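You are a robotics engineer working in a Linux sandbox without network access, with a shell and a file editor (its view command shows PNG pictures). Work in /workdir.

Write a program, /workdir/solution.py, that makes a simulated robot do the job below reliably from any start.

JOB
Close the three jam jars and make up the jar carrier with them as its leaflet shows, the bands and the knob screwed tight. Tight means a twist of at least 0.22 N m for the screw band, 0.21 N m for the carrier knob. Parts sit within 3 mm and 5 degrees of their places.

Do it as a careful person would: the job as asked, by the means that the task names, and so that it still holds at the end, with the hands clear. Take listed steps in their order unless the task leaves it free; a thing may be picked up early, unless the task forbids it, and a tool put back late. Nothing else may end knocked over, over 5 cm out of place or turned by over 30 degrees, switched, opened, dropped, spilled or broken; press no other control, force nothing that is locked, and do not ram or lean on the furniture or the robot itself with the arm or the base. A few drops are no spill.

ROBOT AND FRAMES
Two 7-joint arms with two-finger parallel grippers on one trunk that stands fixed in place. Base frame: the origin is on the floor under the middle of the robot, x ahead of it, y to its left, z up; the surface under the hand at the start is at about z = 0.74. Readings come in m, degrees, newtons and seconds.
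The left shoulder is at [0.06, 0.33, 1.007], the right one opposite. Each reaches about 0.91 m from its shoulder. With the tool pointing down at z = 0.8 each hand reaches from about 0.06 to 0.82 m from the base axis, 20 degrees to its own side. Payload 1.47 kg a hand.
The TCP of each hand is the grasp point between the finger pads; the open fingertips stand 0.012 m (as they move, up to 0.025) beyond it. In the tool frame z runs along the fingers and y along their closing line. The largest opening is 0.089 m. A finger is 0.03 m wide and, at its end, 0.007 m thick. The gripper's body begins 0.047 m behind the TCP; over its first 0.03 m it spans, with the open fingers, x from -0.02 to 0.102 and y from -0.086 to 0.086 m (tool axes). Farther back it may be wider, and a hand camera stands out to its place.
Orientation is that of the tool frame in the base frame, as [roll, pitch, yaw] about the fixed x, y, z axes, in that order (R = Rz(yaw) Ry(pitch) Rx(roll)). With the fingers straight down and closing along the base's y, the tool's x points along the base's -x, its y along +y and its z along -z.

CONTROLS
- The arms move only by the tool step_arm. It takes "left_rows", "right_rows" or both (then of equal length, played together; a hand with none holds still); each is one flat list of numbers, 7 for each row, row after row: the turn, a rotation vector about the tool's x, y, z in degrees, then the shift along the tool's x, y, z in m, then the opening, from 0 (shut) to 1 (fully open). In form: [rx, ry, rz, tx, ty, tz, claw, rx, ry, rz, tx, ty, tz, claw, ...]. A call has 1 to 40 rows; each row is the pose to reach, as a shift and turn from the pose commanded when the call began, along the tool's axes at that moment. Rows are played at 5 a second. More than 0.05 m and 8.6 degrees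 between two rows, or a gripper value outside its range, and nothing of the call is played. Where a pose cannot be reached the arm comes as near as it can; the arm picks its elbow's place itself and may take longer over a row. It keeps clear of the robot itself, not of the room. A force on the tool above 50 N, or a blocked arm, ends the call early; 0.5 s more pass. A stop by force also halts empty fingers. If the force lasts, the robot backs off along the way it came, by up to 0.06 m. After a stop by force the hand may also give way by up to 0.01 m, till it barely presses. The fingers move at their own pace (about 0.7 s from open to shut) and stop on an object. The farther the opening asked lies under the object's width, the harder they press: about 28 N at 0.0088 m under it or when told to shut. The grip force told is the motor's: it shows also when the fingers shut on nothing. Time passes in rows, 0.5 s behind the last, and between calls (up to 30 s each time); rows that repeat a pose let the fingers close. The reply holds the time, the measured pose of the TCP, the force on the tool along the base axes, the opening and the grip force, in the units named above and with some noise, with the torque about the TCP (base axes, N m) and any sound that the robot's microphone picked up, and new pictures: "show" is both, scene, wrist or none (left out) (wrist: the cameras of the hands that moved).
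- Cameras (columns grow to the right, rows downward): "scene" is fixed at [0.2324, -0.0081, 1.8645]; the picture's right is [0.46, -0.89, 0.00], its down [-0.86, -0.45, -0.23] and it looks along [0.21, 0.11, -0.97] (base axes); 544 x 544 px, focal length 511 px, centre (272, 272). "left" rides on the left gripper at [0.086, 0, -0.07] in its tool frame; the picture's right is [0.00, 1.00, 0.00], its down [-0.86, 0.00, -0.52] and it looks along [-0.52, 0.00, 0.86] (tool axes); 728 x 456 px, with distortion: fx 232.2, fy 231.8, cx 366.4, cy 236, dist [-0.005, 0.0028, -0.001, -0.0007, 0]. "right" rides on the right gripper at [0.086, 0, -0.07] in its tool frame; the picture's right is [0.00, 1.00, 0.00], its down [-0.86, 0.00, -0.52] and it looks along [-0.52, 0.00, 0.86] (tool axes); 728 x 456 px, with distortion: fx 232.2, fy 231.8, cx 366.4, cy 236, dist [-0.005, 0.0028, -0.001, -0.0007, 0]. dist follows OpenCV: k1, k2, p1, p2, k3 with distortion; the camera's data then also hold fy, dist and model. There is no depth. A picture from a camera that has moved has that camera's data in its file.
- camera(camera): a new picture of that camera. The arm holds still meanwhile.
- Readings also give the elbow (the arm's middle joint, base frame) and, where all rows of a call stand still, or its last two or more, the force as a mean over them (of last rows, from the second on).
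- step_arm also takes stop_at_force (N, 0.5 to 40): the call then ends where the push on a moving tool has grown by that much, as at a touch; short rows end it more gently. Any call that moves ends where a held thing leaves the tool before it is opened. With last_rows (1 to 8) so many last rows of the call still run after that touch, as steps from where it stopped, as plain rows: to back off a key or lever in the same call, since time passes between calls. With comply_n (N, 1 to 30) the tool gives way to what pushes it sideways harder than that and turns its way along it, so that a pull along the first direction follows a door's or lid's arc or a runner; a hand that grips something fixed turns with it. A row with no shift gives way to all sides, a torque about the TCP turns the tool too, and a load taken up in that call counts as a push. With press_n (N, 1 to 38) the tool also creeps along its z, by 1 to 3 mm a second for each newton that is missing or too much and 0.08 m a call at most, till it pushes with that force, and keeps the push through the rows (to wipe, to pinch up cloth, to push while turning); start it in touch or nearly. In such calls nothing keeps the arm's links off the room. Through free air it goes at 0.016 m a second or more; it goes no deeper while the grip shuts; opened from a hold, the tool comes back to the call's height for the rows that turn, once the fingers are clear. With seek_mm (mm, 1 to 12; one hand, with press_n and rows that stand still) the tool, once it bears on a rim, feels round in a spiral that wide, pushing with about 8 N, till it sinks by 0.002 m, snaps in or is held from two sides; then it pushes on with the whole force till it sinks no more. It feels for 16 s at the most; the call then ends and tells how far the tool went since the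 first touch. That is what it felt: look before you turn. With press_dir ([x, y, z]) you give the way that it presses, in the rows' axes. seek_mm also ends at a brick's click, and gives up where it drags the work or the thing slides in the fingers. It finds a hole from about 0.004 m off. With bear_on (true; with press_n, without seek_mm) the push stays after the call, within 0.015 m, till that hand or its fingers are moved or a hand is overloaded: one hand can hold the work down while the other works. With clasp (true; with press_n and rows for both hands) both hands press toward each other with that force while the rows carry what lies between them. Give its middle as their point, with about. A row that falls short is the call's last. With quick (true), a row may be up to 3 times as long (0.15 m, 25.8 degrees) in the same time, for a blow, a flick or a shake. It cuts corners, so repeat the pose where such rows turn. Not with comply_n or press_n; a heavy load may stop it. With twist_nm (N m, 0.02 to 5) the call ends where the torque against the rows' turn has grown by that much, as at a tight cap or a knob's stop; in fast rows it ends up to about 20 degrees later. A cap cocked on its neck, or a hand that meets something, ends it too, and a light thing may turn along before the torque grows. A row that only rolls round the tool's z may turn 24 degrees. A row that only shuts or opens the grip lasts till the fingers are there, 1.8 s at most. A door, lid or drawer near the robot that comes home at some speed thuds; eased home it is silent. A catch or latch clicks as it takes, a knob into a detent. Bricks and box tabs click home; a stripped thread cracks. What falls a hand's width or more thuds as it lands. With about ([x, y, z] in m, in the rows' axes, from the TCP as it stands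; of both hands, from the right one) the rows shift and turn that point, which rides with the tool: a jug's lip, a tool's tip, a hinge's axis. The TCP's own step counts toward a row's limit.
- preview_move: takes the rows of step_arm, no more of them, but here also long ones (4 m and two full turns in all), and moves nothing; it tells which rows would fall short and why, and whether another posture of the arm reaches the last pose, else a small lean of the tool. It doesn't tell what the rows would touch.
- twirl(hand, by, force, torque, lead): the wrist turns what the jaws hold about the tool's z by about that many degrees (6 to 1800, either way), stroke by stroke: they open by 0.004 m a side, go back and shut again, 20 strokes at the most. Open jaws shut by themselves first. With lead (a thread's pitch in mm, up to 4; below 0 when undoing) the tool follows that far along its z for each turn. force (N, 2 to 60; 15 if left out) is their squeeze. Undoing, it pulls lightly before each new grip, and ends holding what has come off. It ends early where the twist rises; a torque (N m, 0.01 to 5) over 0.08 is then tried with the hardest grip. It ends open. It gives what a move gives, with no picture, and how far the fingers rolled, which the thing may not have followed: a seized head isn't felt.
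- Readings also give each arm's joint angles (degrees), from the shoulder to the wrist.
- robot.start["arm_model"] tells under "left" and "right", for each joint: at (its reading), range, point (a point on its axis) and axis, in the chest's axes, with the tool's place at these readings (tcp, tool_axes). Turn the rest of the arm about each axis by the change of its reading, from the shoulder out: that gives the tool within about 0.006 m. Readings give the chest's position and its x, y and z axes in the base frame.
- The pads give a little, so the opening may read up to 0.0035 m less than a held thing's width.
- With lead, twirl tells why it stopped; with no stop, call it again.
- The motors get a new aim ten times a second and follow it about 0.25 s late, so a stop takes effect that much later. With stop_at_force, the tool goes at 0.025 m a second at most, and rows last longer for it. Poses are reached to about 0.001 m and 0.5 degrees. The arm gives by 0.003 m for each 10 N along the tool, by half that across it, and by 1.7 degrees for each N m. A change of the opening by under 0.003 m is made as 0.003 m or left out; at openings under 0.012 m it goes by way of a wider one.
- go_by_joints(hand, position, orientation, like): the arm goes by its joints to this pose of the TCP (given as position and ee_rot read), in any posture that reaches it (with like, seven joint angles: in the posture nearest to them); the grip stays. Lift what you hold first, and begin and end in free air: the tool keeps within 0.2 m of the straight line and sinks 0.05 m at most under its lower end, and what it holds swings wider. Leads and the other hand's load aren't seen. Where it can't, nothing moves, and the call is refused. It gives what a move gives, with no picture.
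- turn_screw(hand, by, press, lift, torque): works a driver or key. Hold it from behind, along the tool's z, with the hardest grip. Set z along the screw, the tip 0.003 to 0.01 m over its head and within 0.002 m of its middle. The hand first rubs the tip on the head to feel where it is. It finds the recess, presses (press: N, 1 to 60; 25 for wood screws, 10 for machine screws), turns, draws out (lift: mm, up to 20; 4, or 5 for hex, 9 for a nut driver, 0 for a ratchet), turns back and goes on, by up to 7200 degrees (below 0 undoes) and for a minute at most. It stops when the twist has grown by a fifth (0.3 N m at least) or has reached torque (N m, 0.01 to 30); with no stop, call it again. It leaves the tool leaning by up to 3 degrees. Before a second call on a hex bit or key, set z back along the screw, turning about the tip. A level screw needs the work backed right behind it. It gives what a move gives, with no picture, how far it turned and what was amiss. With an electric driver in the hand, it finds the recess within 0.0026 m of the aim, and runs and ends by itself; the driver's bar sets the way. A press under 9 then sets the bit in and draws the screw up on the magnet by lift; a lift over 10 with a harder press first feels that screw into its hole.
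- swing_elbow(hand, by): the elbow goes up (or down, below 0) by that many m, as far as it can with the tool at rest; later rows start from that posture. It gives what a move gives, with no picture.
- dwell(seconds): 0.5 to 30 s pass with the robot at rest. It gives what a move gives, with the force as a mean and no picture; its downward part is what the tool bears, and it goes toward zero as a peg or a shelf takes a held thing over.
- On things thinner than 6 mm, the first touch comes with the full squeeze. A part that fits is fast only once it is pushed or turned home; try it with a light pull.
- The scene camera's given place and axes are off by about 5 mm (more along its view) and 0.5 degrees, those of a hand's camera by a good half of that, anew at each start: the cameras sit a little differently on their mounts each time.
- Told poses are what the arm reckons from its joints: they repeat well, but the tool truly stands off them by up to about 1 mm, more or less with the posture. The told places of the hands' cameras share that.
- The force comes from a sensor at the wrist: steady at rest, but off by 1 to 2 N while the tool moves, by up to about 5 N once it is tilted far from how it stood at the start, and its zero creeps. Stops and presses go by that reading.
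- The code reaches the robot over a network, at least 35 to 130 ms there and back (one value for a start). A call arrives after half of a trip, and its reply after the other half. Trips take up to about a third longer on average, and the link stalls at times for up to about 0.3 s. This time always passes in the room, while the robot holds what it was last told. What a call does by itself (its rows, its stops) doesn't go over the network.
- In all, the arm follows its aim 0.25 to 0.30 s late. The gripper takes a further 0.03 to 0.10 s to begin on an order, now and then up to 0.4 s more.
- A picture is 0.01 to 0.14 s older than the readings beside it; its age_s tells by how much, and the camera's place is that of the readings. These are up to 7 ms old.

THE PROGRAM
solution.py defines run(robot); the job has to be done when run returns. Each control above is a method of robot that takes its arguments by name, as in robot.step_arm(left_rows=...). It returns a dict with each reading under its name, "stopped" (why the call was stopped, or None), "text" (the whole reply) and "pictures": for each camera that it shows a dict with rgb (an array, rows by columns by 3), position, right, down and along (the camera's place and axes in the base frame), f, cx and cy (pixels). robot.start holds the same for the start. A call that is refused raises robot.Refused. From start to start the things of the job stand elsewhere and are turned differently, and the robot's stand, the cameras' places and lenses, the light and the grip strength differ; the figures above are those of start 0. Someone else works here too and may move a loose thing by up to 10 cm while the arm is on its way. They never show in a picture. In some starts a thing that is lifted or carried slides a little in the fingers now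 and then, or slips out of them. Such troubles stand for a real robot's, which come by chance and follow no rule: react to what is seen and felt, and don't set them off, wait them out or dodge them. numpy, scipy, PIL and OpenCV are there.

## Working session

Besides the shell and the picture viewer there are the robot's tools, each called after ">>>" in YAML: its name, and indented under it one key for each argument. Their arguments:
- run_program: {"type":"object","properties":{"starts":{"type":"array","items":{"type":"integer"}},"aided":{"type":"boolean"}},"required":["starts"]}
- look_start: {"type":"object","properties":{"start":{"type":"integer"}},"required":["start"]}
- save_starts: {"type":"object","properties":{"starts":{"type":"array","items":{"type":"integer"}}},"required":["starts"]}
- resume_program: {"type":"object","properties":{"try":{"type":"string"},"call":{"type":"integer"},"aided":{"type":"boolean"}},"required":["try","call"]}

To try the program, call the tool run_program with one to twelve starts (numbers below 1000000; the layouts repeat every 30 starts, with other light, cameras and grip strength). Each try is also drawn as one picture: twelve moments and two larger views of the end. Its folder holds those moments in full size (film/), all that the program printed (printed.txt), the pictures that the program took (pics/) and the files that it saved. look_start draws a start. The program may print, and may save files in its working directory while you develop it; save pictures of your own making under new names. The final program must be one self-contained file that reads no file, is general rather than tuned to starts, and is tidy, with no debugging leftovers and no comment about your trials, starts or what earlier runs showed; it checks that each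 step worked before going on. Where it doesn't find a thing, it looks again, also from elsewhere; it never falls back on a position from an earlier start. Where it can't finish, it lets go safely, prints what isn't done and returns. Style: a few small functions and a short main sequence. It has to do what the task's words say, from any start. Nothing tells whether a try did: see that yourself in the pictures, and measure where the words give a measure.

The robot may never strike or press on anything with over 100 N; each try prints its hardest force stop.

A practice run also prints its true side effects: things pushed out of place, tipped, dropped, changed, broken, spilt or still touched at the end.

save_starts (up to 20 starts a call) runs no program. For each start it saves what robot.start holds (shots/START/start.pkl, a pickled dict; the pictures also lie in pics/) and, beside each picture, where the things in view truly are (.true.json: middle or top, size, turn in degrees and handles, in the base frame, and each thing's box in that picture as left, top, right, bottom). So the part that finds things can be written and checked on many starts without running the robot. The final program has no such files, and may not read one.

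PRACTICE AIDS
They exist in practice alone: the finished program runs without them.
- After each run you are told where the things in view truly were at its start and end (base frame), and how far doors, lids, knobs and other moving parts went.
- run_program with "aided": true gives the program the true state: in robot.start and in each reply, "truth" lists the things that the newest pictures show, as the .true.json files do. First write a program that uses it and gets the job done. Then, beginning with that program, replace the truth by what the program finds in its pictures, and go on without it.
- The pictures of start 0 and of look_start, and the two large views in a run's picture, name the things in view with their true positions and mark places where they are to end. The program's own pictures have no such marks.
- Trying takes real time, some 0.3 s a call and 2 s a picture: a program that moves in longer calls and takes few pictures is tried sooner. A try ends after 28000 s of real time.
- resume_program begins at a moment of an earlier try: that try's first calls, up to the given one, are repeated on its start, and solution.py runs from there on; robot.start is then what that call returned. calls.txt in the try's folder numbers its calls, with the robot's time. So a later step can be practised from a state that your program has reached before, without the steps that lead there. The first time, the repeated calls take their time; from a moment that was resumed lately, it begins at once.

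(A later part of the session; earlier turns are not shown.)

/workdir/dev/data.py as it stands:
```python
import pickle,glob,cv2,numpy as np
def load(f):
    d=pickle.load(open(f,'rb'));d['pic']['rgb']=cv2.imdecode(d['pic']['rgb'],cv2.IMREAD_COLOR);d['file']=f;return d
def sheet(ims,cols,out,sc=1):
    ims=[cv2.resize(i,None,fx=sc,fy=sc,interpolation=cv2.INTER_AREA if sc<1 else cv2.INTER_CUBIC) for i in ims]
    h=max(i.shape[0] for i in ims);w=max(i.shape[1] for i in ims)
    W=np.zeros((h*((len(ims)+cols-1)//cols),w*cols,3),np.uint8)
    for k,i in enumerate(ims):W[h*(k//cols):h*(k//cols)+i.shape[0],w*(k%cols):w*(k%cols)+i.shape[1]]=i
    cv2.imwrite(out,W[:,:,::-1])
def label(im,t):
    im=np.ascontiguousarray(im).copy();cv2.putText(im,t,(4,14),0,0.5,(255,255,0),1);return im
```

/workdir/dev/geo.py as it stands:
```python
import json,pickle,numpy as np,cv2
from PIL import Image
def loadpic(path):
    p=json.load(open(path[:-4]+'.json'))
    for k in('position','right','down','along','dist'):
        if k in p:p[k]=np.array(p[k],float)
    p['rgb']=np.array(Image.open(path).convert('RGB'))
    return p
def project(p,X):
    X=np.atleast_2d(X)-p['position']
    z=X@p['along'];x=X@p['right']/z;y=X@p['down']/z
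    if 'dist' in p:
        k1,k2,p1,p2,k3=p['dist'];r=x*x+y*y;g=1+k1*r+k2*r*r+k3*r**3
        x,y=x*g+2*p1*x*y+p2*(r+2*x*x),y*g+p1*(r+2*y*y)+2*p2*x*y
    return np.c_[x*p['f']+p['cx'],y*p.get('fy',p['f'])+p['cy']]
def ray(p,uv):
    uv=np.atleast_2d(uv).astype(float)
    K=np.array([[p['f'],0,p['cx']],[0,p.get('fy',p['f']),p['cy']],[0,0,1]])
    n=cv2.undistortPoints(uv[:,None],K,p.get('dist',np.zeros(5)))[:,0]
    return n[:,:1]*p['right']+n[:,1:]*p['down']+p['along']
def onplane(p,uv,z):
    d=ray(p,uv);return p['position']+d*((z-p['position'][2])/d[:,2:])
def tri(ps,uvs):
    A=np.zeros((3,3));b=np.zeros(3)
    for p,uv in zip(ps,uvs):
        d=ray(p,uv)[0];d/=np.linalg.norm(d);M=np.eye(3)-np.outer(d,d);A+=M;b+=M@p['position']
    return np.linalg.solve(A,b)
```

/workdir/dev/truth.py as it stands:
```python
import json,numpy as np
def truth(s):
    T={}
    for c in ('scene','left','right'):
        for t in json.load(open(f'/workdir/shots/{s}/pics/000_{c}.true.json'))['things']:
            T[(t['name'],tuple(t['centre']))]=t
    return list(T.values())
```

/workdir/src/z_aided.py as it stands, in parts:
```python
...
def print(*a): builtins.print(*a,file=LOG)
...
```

View /workdir/t.png

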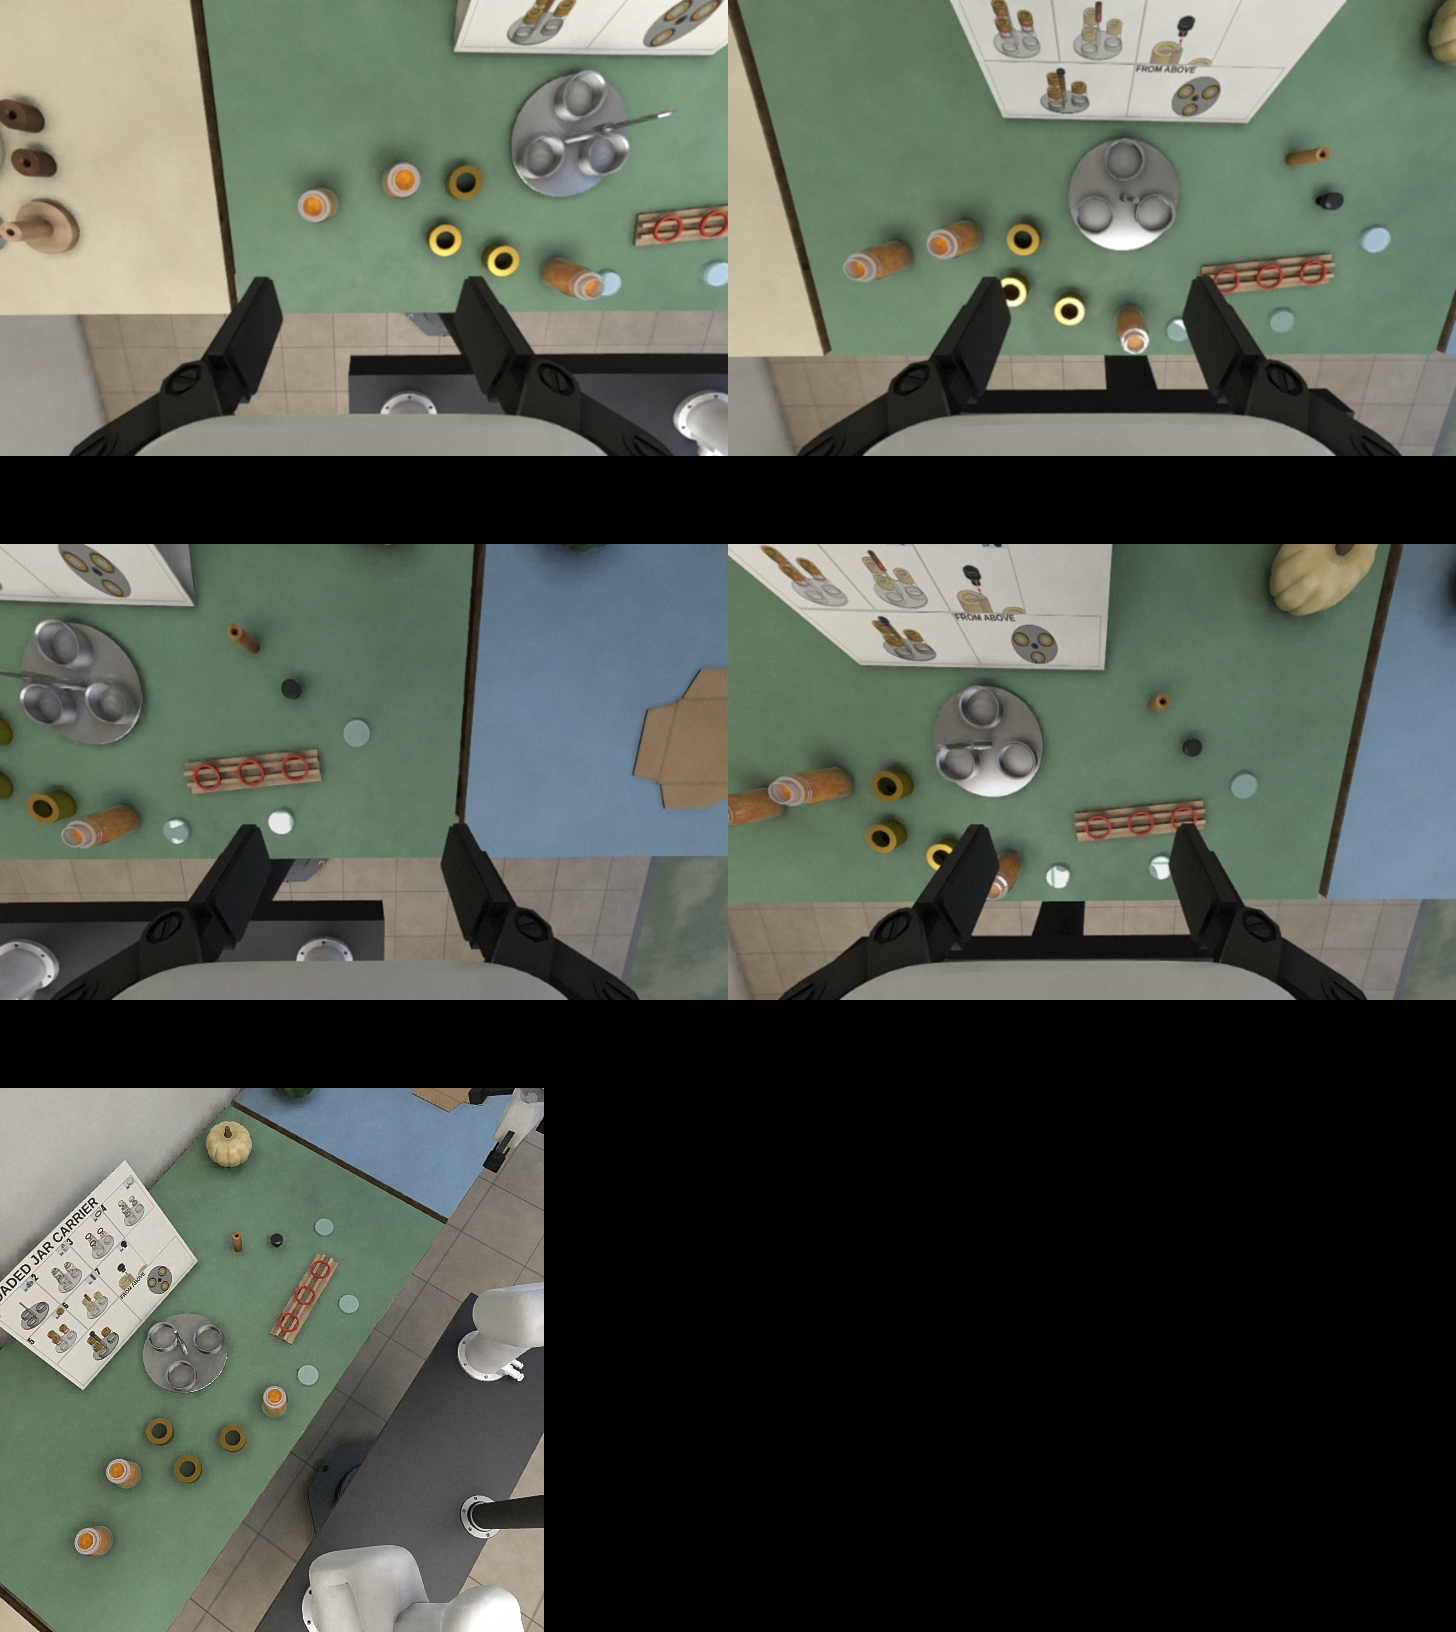

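```bash
cd /workdir; cat > dev/v2.py <<'E'
import sys;sys.path.insert(0,'dev')
from data import *
from geo import *
from truth import truth
ims=[]
for s in range(20):
    p=loadpic(f'shots/{s}/pics/000_scene.png')
    ims.append(label(p['rgb'],str(s)))
    T=truth(s)
    out=[]
    for t in T:
        uv=project(p,np.array(t['centre']))[0]
        if not(10<uv[0]<534 and 10<uv[1]<534): out.append(t['name'])
    print(s,p['position'].round(2),round(p['f']),p['rgb'].shape,len(T),out)
sheet(ims,5,'t.png',0.7)
E
python dev/v2.py
```

```text
0 [ 0.23 -0.01  1.86] 511 (544, 544, 3) 16 []
1 [0.39 0.2  1.86] 496 (544, 544, 3) 16 []
2 [ 0.33 -0.2   1.8 ] 618 (544, 544, 3) 16 []
3 [0.12 0.28 2.2 ] 672 (544, 544, 3) 16 []
4 [0.34 0.36 1.84] 457 (544, 544, 3) 16 []
5 [0.34 0.1  1.87] 459 (544, 544, 3) 16 []
6 [0.32 0.17 1.82] 472 (544, 544, 3) 16 []
7 [0.41 0.3  1.77] 473 (544, 544, 3) 16 []
8 [0.31 0.27 1.84] 559 (544, 544, 3) 16 []
9 [0.21 0.23 1.83] 487 (544, 544, 3) 16 []
10 [0.33 0.15 1.87] 446 (544, 544, 3) 16 []
11 [0.21 0.55 2.09] 722 (544, 544, 3) 16 []
12 [ 0.33 -0.13  1.82] 498 (544, 544, 3) 16 []
13 [ 0.35 -0.13  1.83] 537 (544, 544, 3) 16 []
14 [0.06 0.43 2.12] 747 (544, 544, 3) 16 []
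15 [0.35 0.26 1.82] 513 (544, 544, 3) 16 []
16 [0.14 0.19 2.19] 601 (544, 544, 3) 16 []
17 [0.36 0.22 1.85] 534 (544, 544, 3) 16 []
18 [ 0.13 -0.19  1.85] 469 (544, 544, 3) 16 []
19 [ 0.07 -0.07  2.19] 693 (544, 544, 3) 16 []
```

View /workdir/t.png

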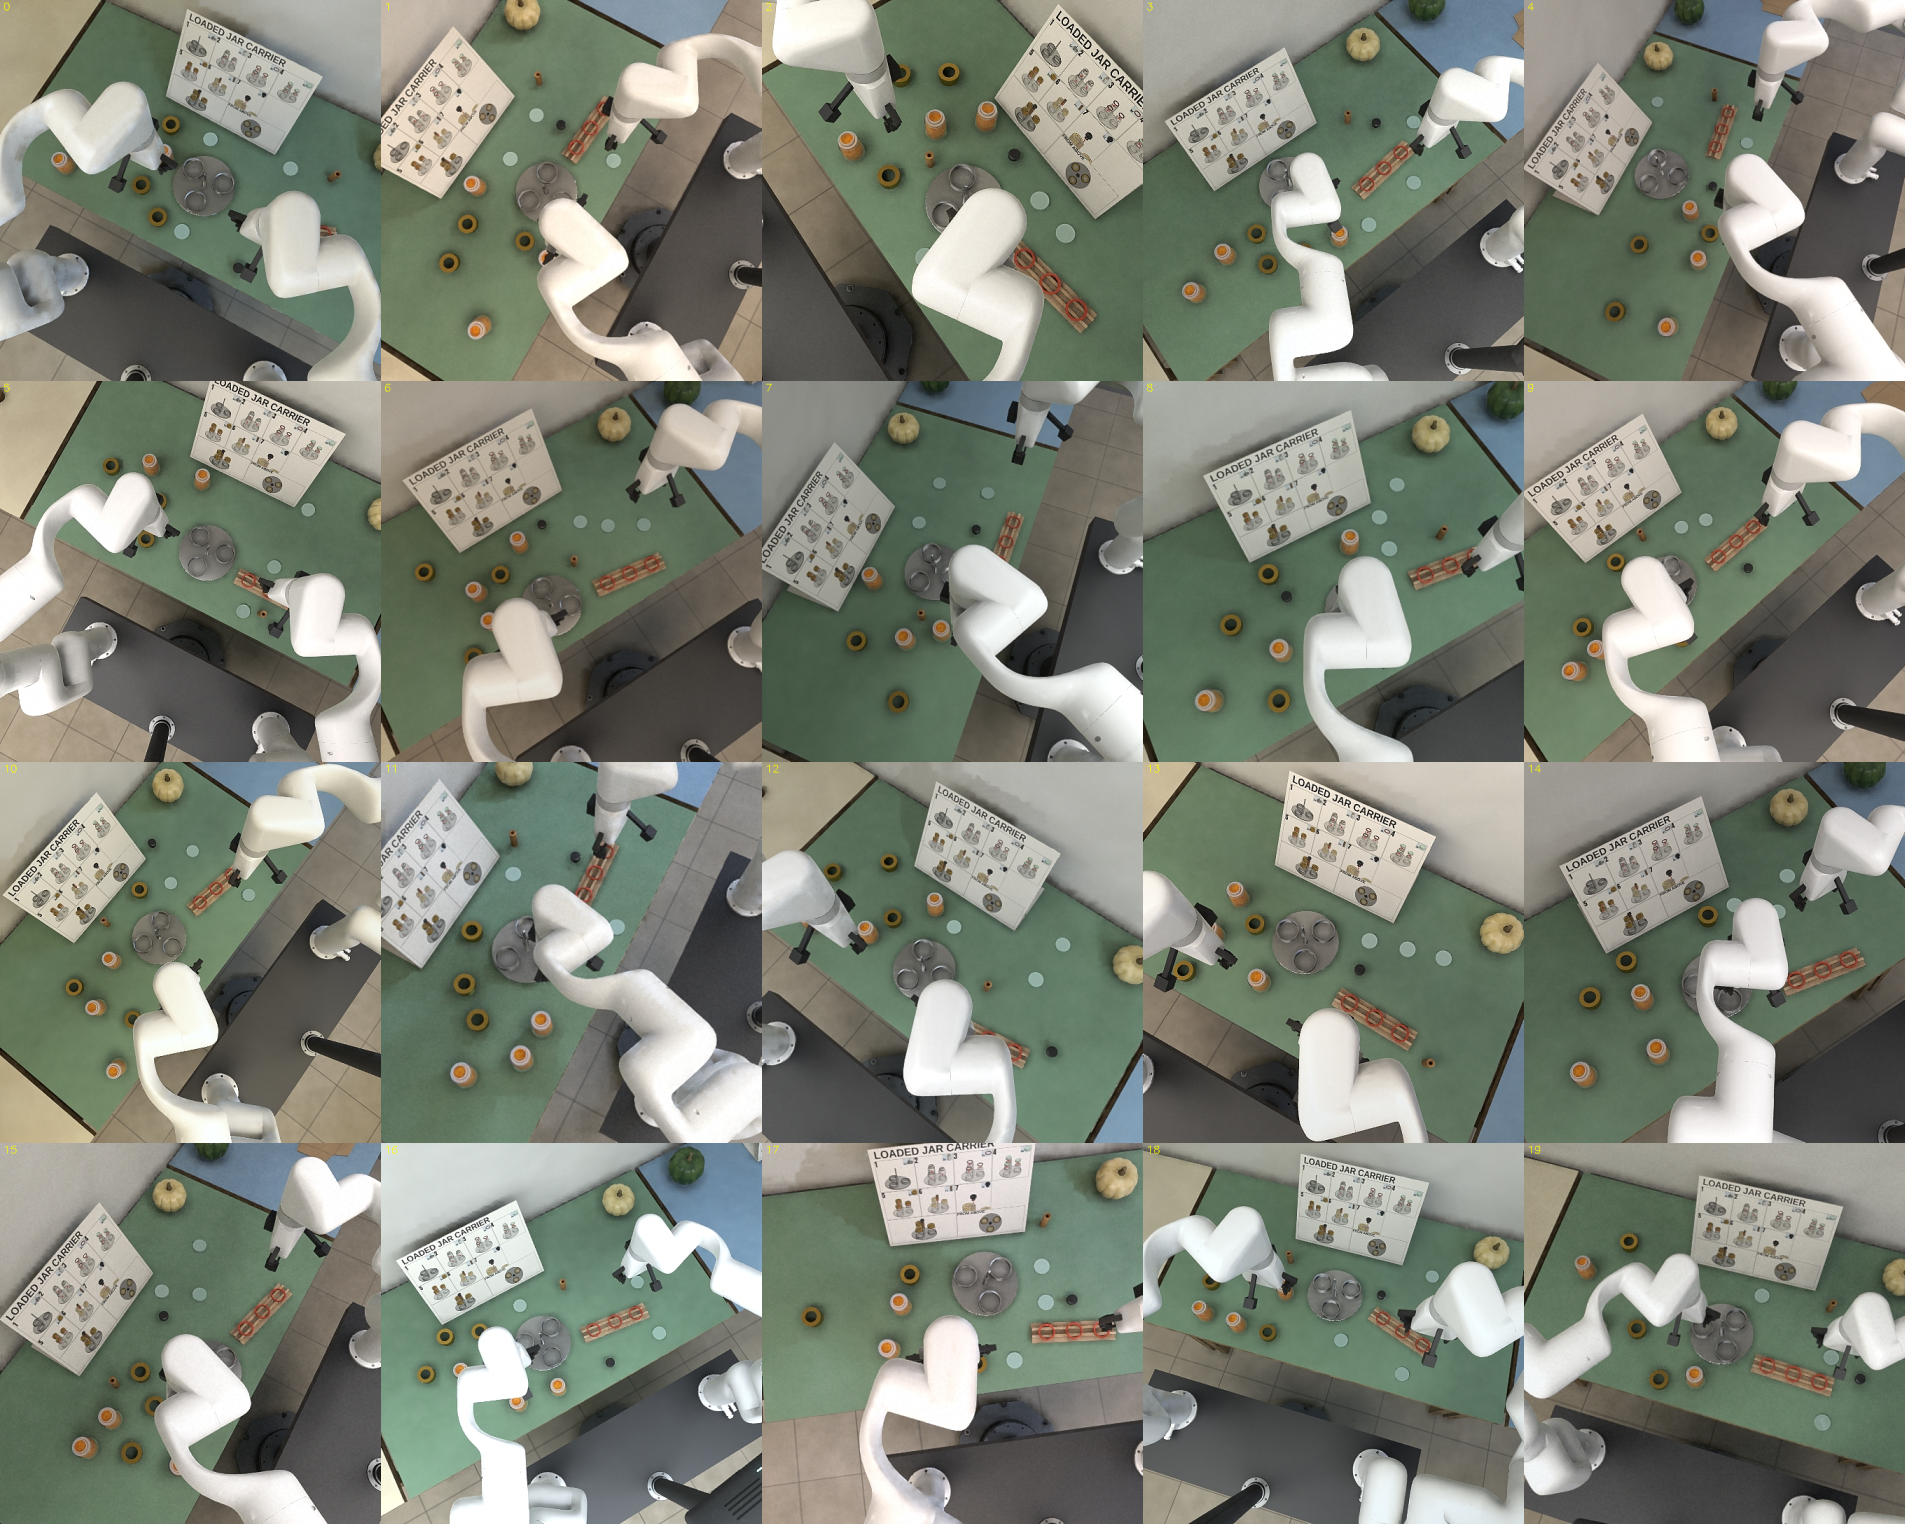

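```bash
cd /workdir; cat > dev/v3.py <<'E'
import sys;sys.path.insert(0,'dev')
from data import *
from geo import *
H={'jar':.084,'ring':.004,'lid':.012,'band':.027,'sleeve':.06,'knob':.03,'carrier':.02}
import os
def alld():
    return [load(f) for f in sorted(glob.glob('runs/*/d*.pkl'))]
def target(d):
    if d['tag']=='held': g=d['position']+d['frame']@d['offset']
    else: g=d['guess']
    c=[t for t in d['truth'] if t['kind']==d['kind']]
    return min(c,key=lambda t:np.linalg.norm(t['foot']-g)) if c else None
def crop(d,X,half):
    u,v=project(d['pic'],X)[0]
    return cv2.getRectSubPix(d['pic']['rgb'],(2*half,2*half),(float(u),float(v)))
if __name__=='__main__':
    D=alld();tag=sys.argv[1];ims=[]
    for k in sys.argv[2].split(','):
        E=[d for d in D if d['tag']==tag and d.get('kind')==k and target(d)]
        if tag=='locate': E=[d for d in E if (target(d)['foot'][2]>0.76 or k=='jar' and np.hypot(*(d['position']-target(d)['foot'])[:2])<1 and d['position'][2]<0.915)==(sys.argv[5]=='1')]
        n=int(sys.argv[3])
        for i in np.linspace(0,len(E)-1,n).astype(int):
            d=E[i];t=target(d)
            ims.append(label(cv2.resize(crop(d,t['foot']+[0,0,H[k]*.7],int(sys.argv[4])),(300,300),interpolation=cv2.INTER_CUBIC),d['file'][14:]))
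    sheet(ims,n,'t.png')
E
python dev/v3.py locate jar,ring,lid,band,sleeve,knob 6 50 0
```

```text
(no output)
```

View /workdir/t.png

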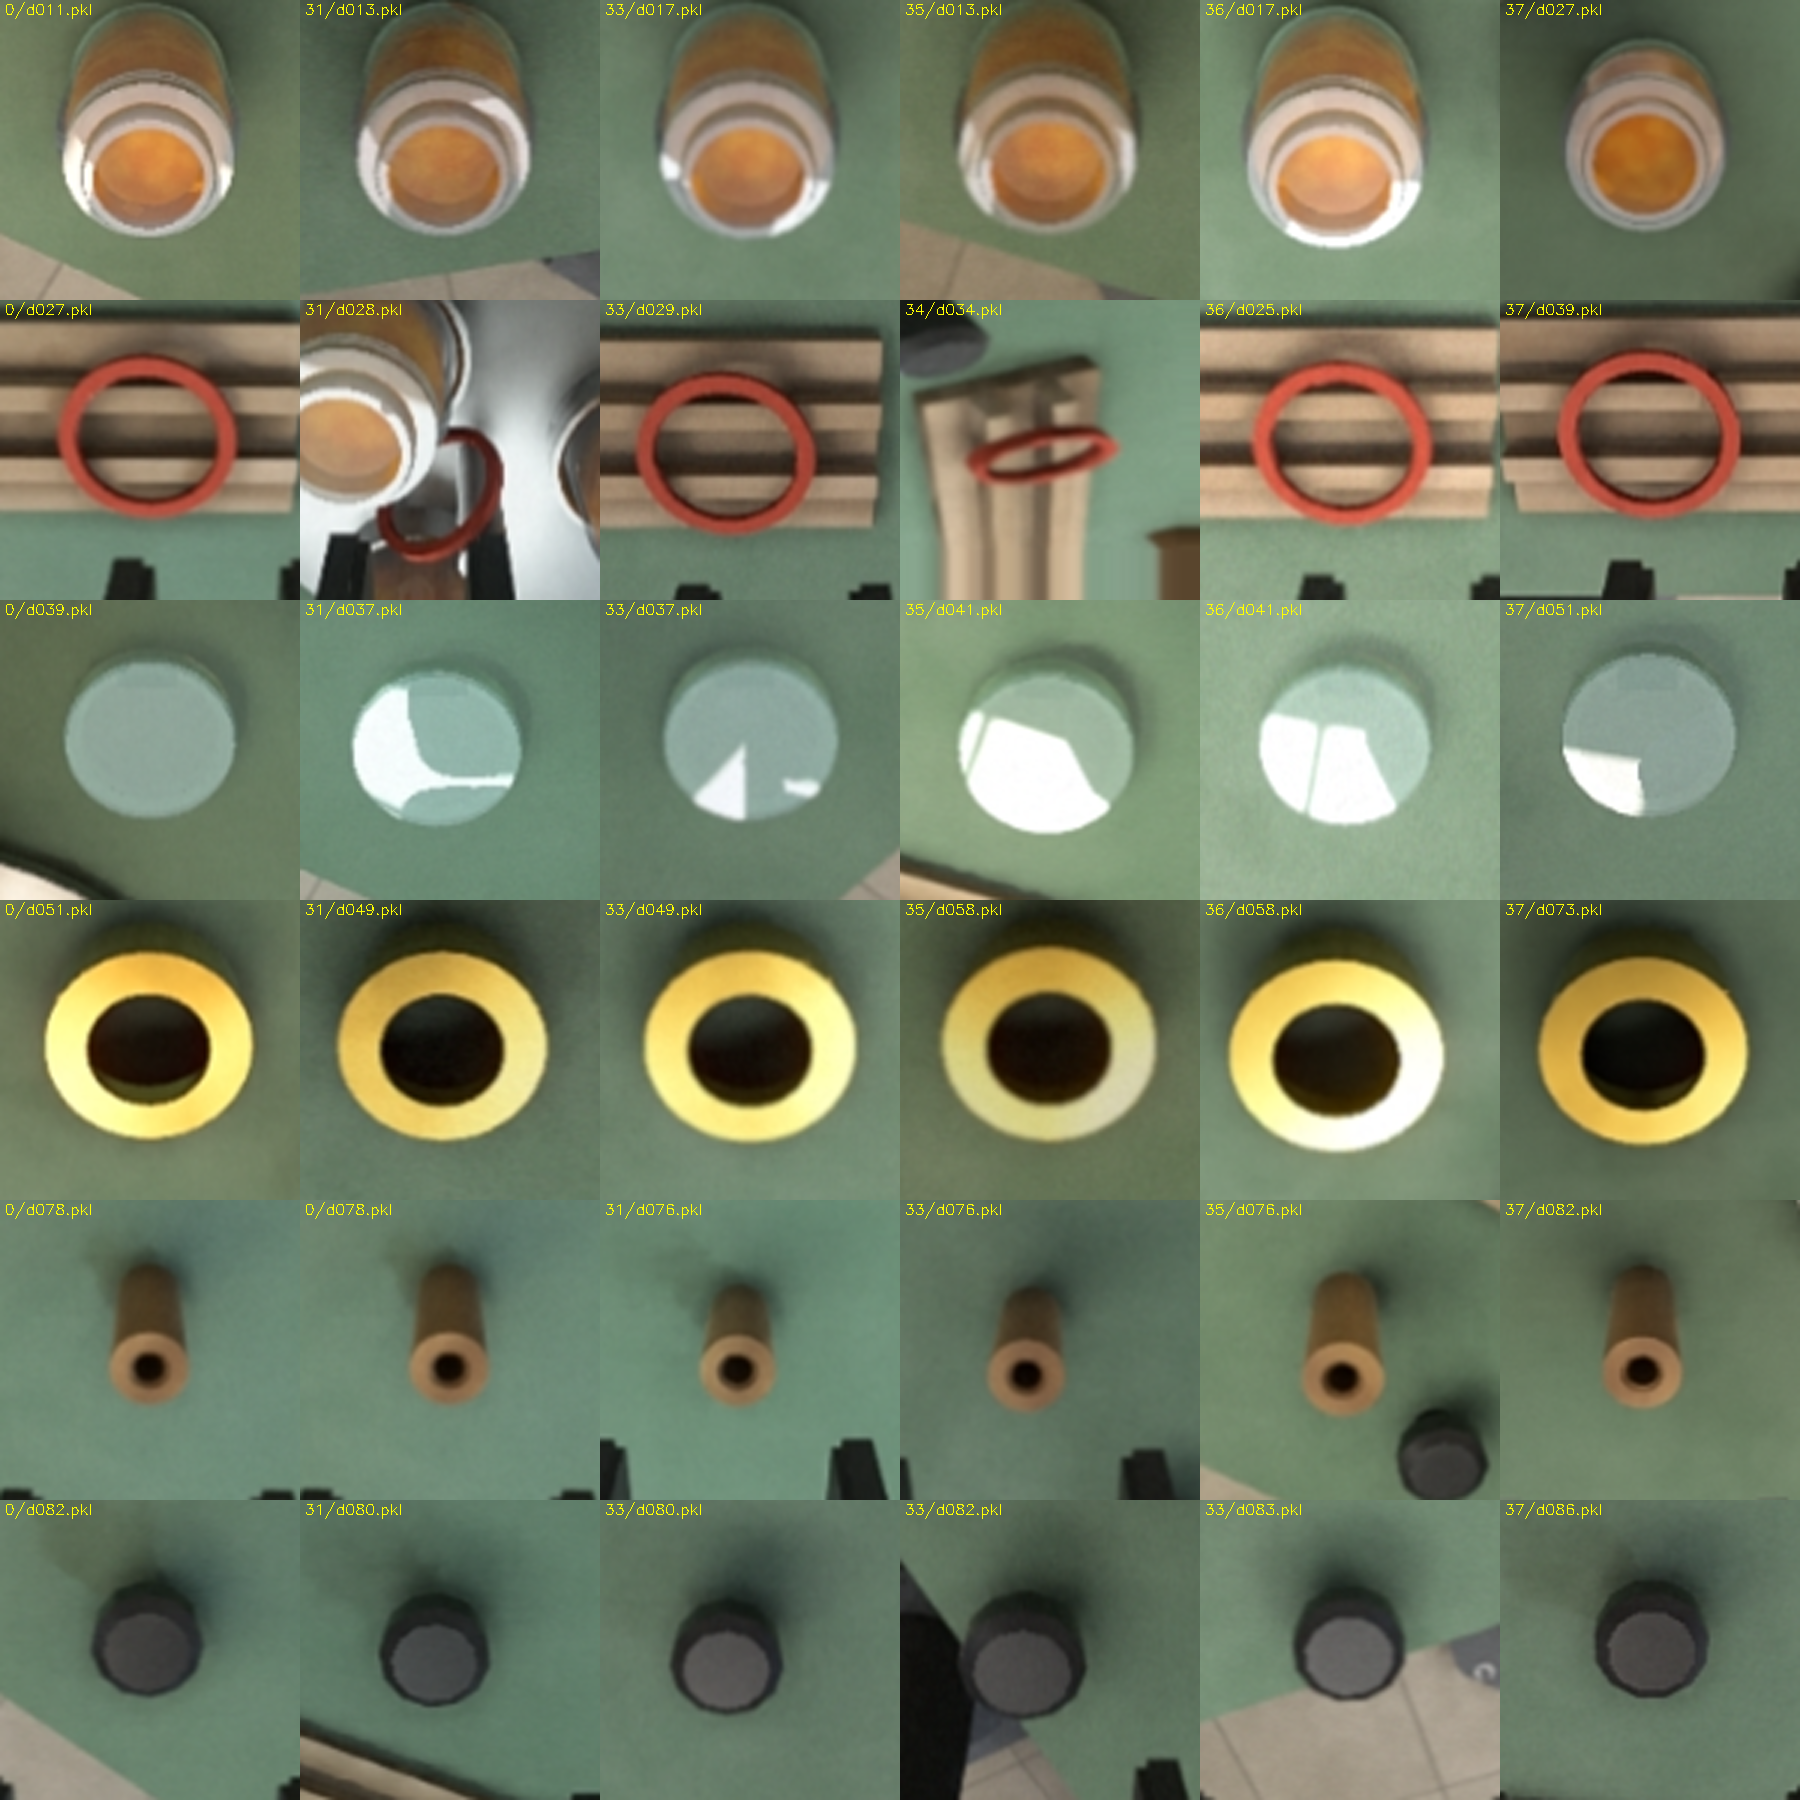

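```bash
cd /workdir; python dev/v3.py held jar,ring,lid,band,sleeve,knob 6 100 0; cp t.png t2.png;  python dev/v3.py seat jar,ring,lid,sleeve 6 60 0
```

```text
(no output)
```

View /workdir/t2.png

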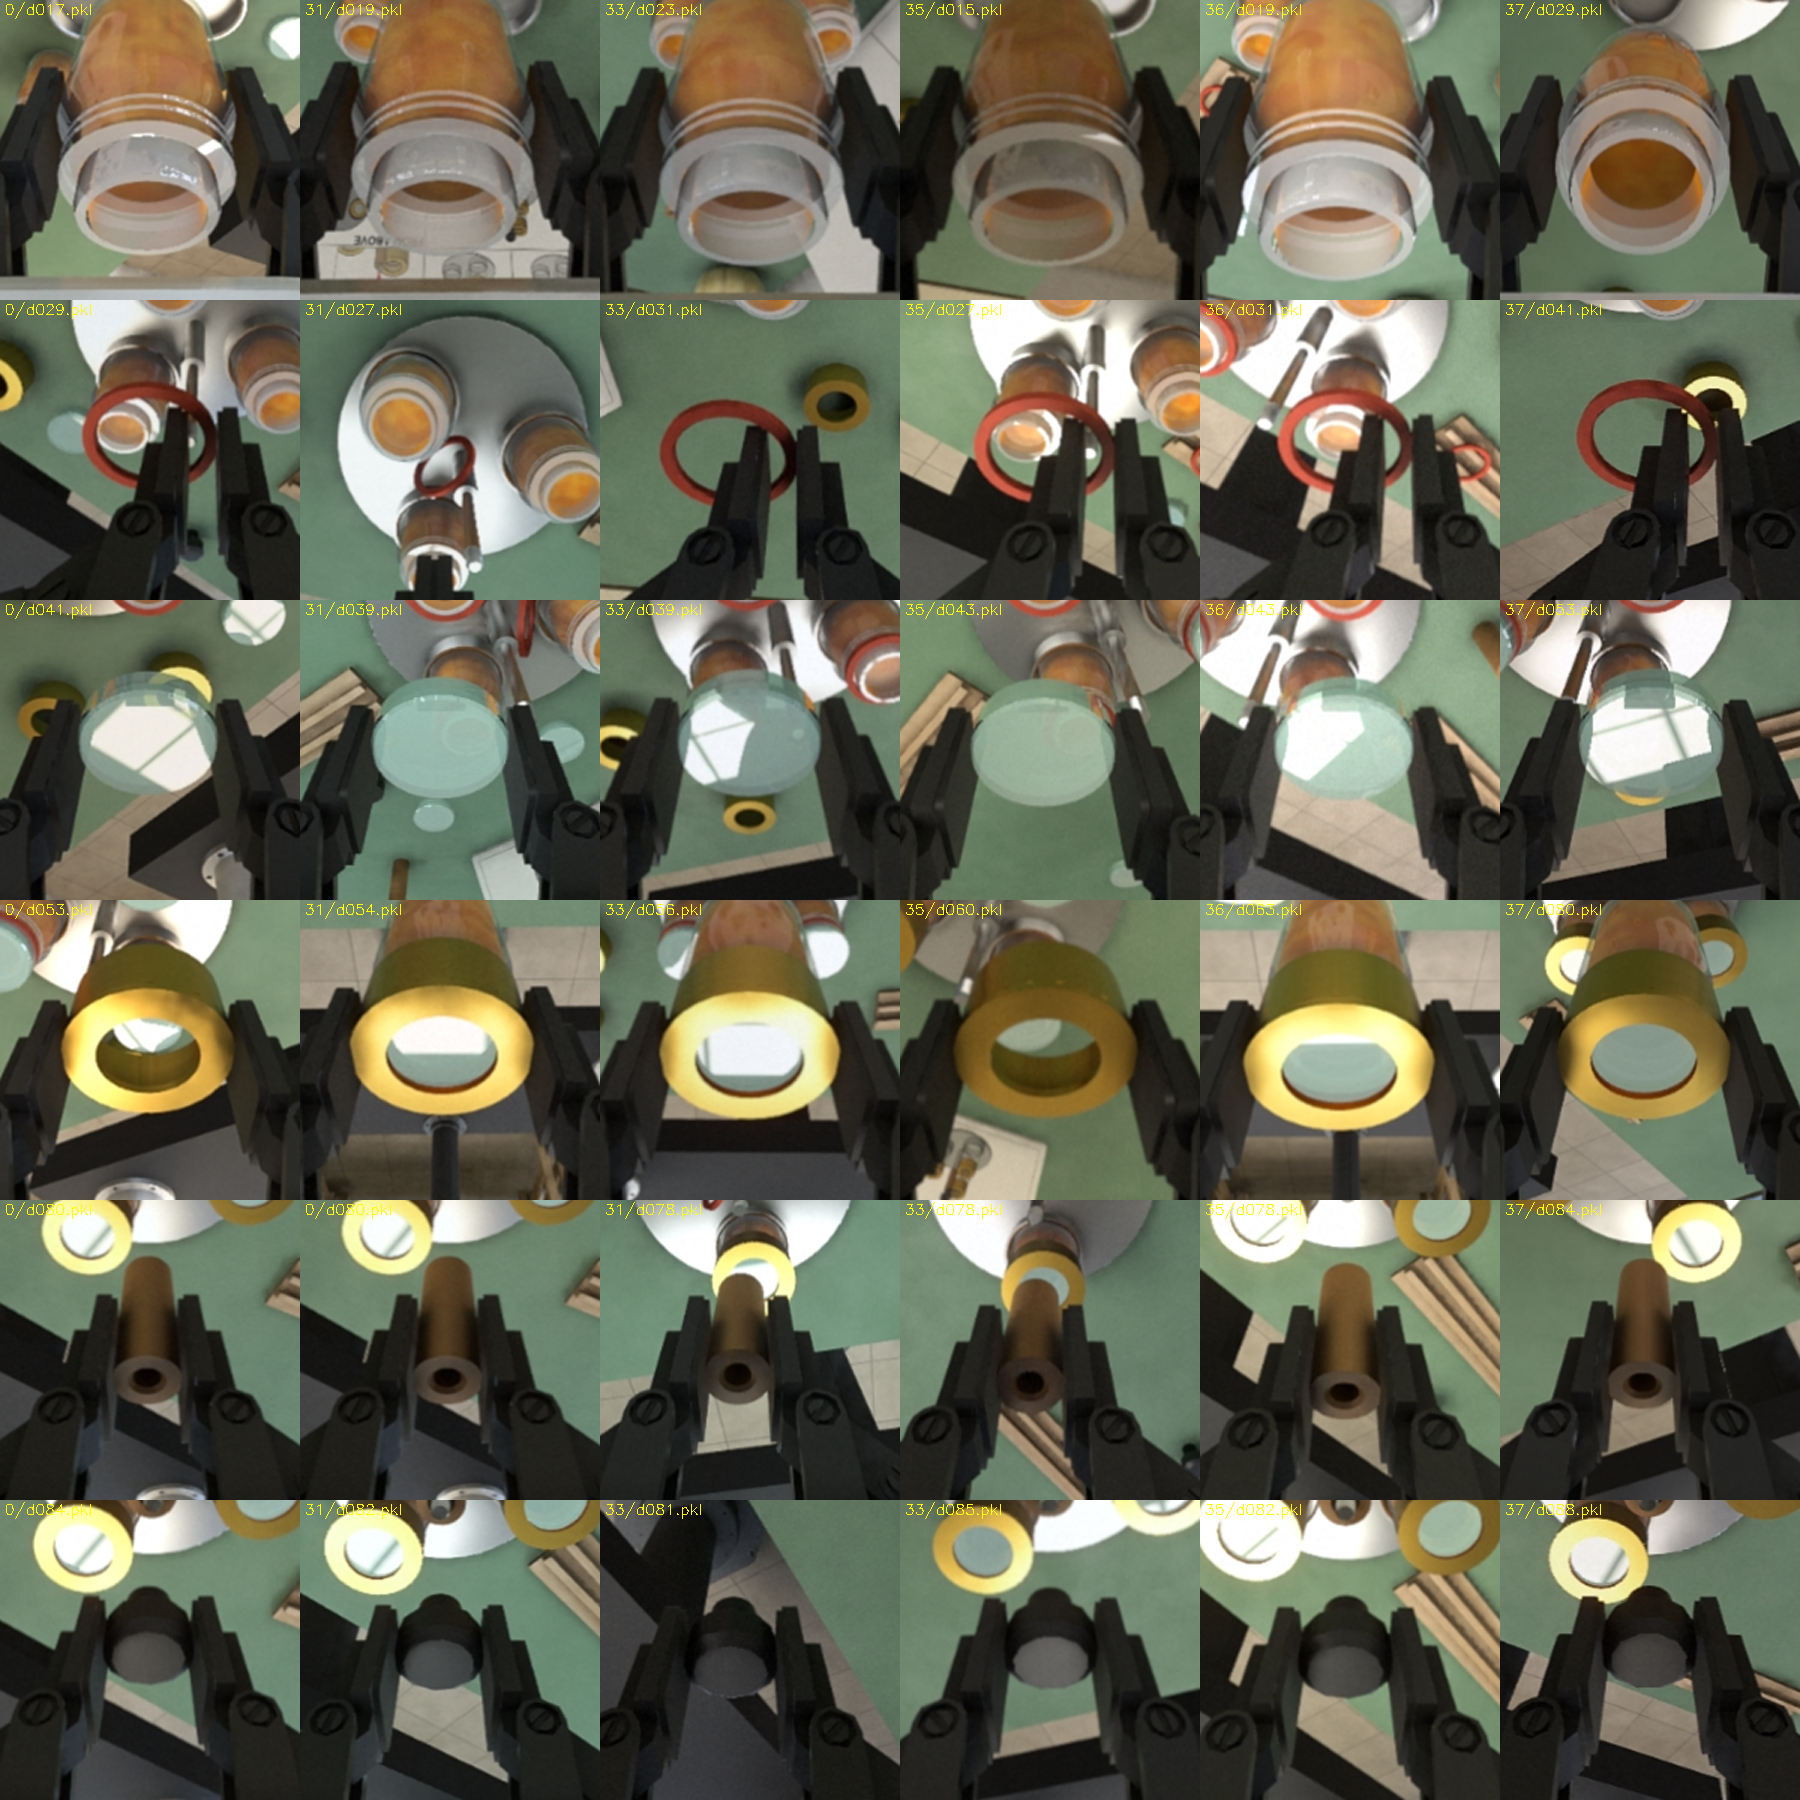

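View /workdir/t.png

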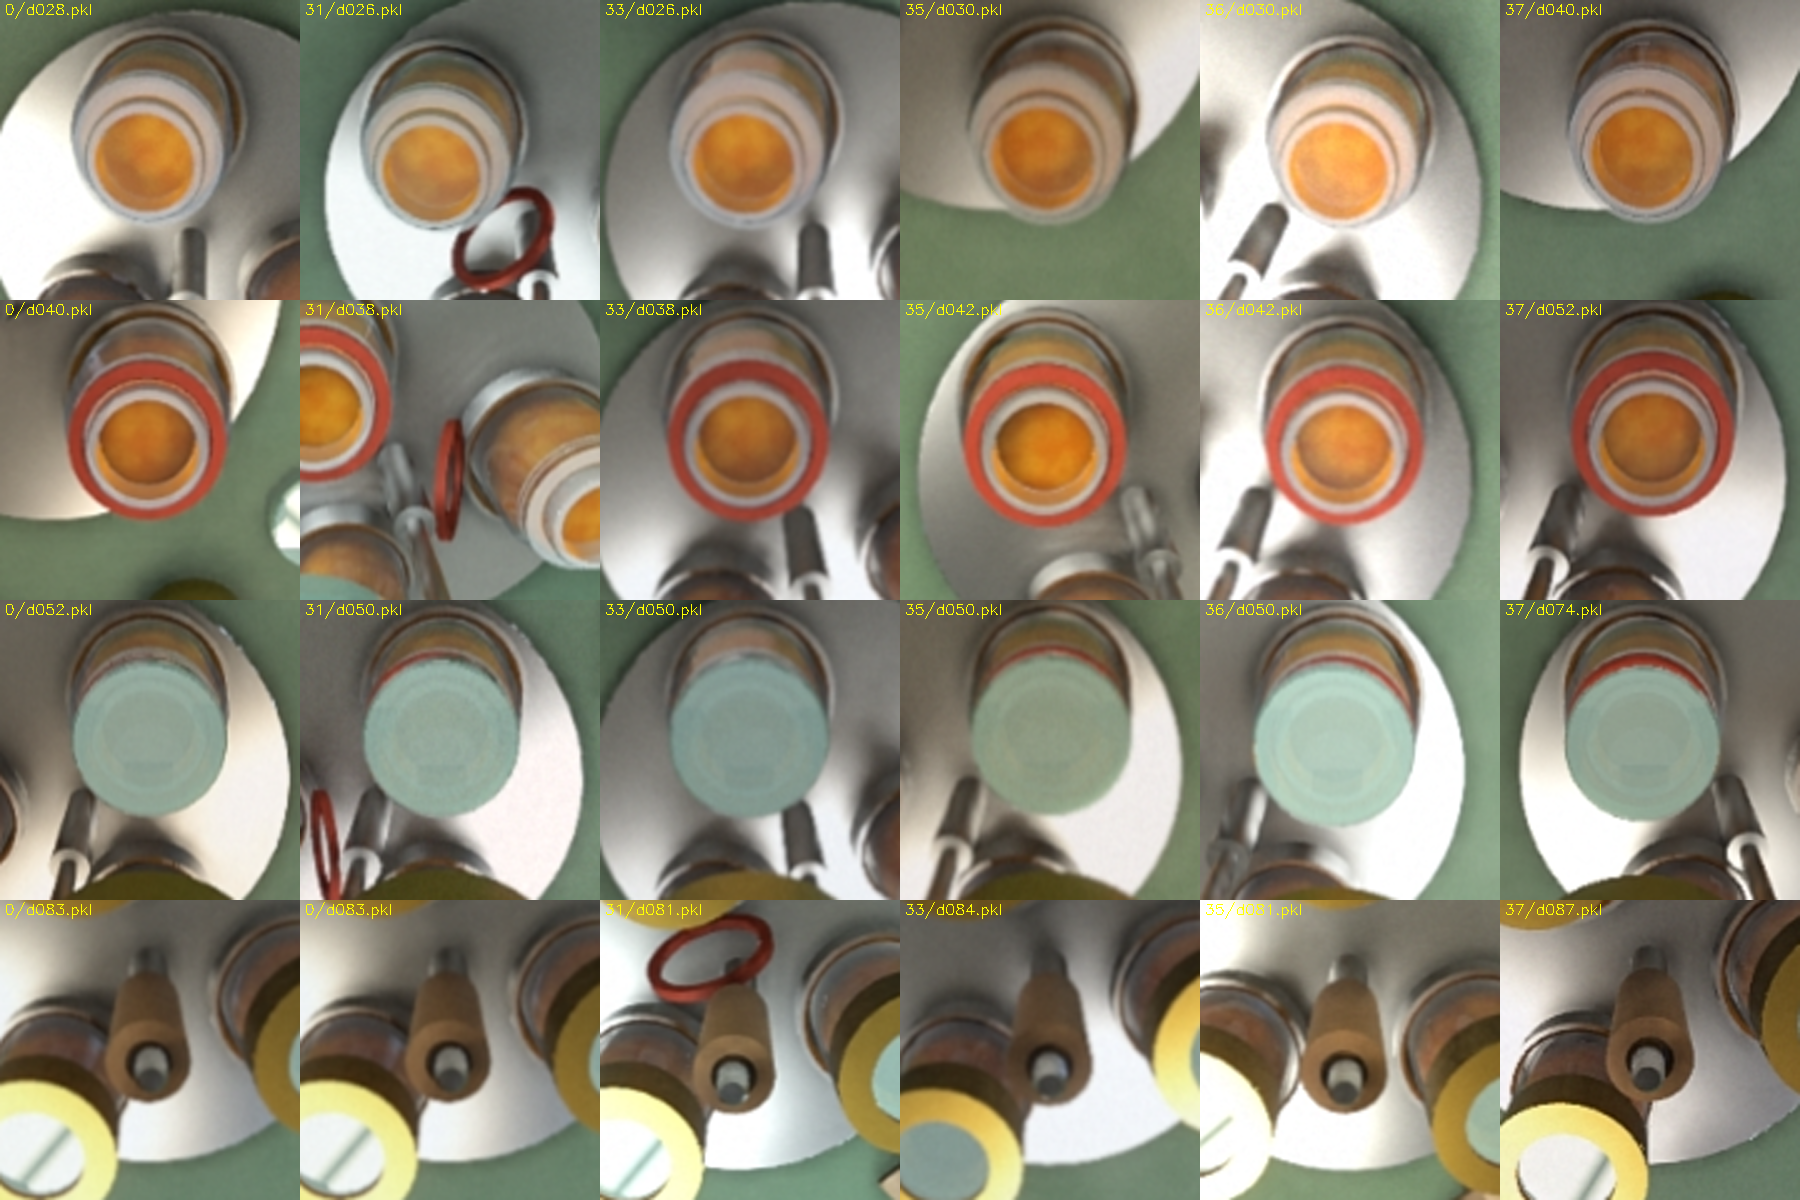

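```bash
cd /workdir; cat > dev/v4.py <<'E'
import sys;sys.path.insert(0,'dev')
from v3 import *
D=alld();ims=[]
E=[d for d in D if d['tag']=='calib'];F=[d for d in D if d['tag']=='seat' and d['kind']=='carrier']
for S,n in((E,6),(F,9)):
  for i in np.linspace(0,len(S)-1,n).astype(int):
    d=S[i];ims.append(label(d['pic']['rgb'][:330,114:614],d['file'][14:]))
sheet(ims,3,'t.png',1.2)
E
python dev/v4.py
```

```text
(no output)
```

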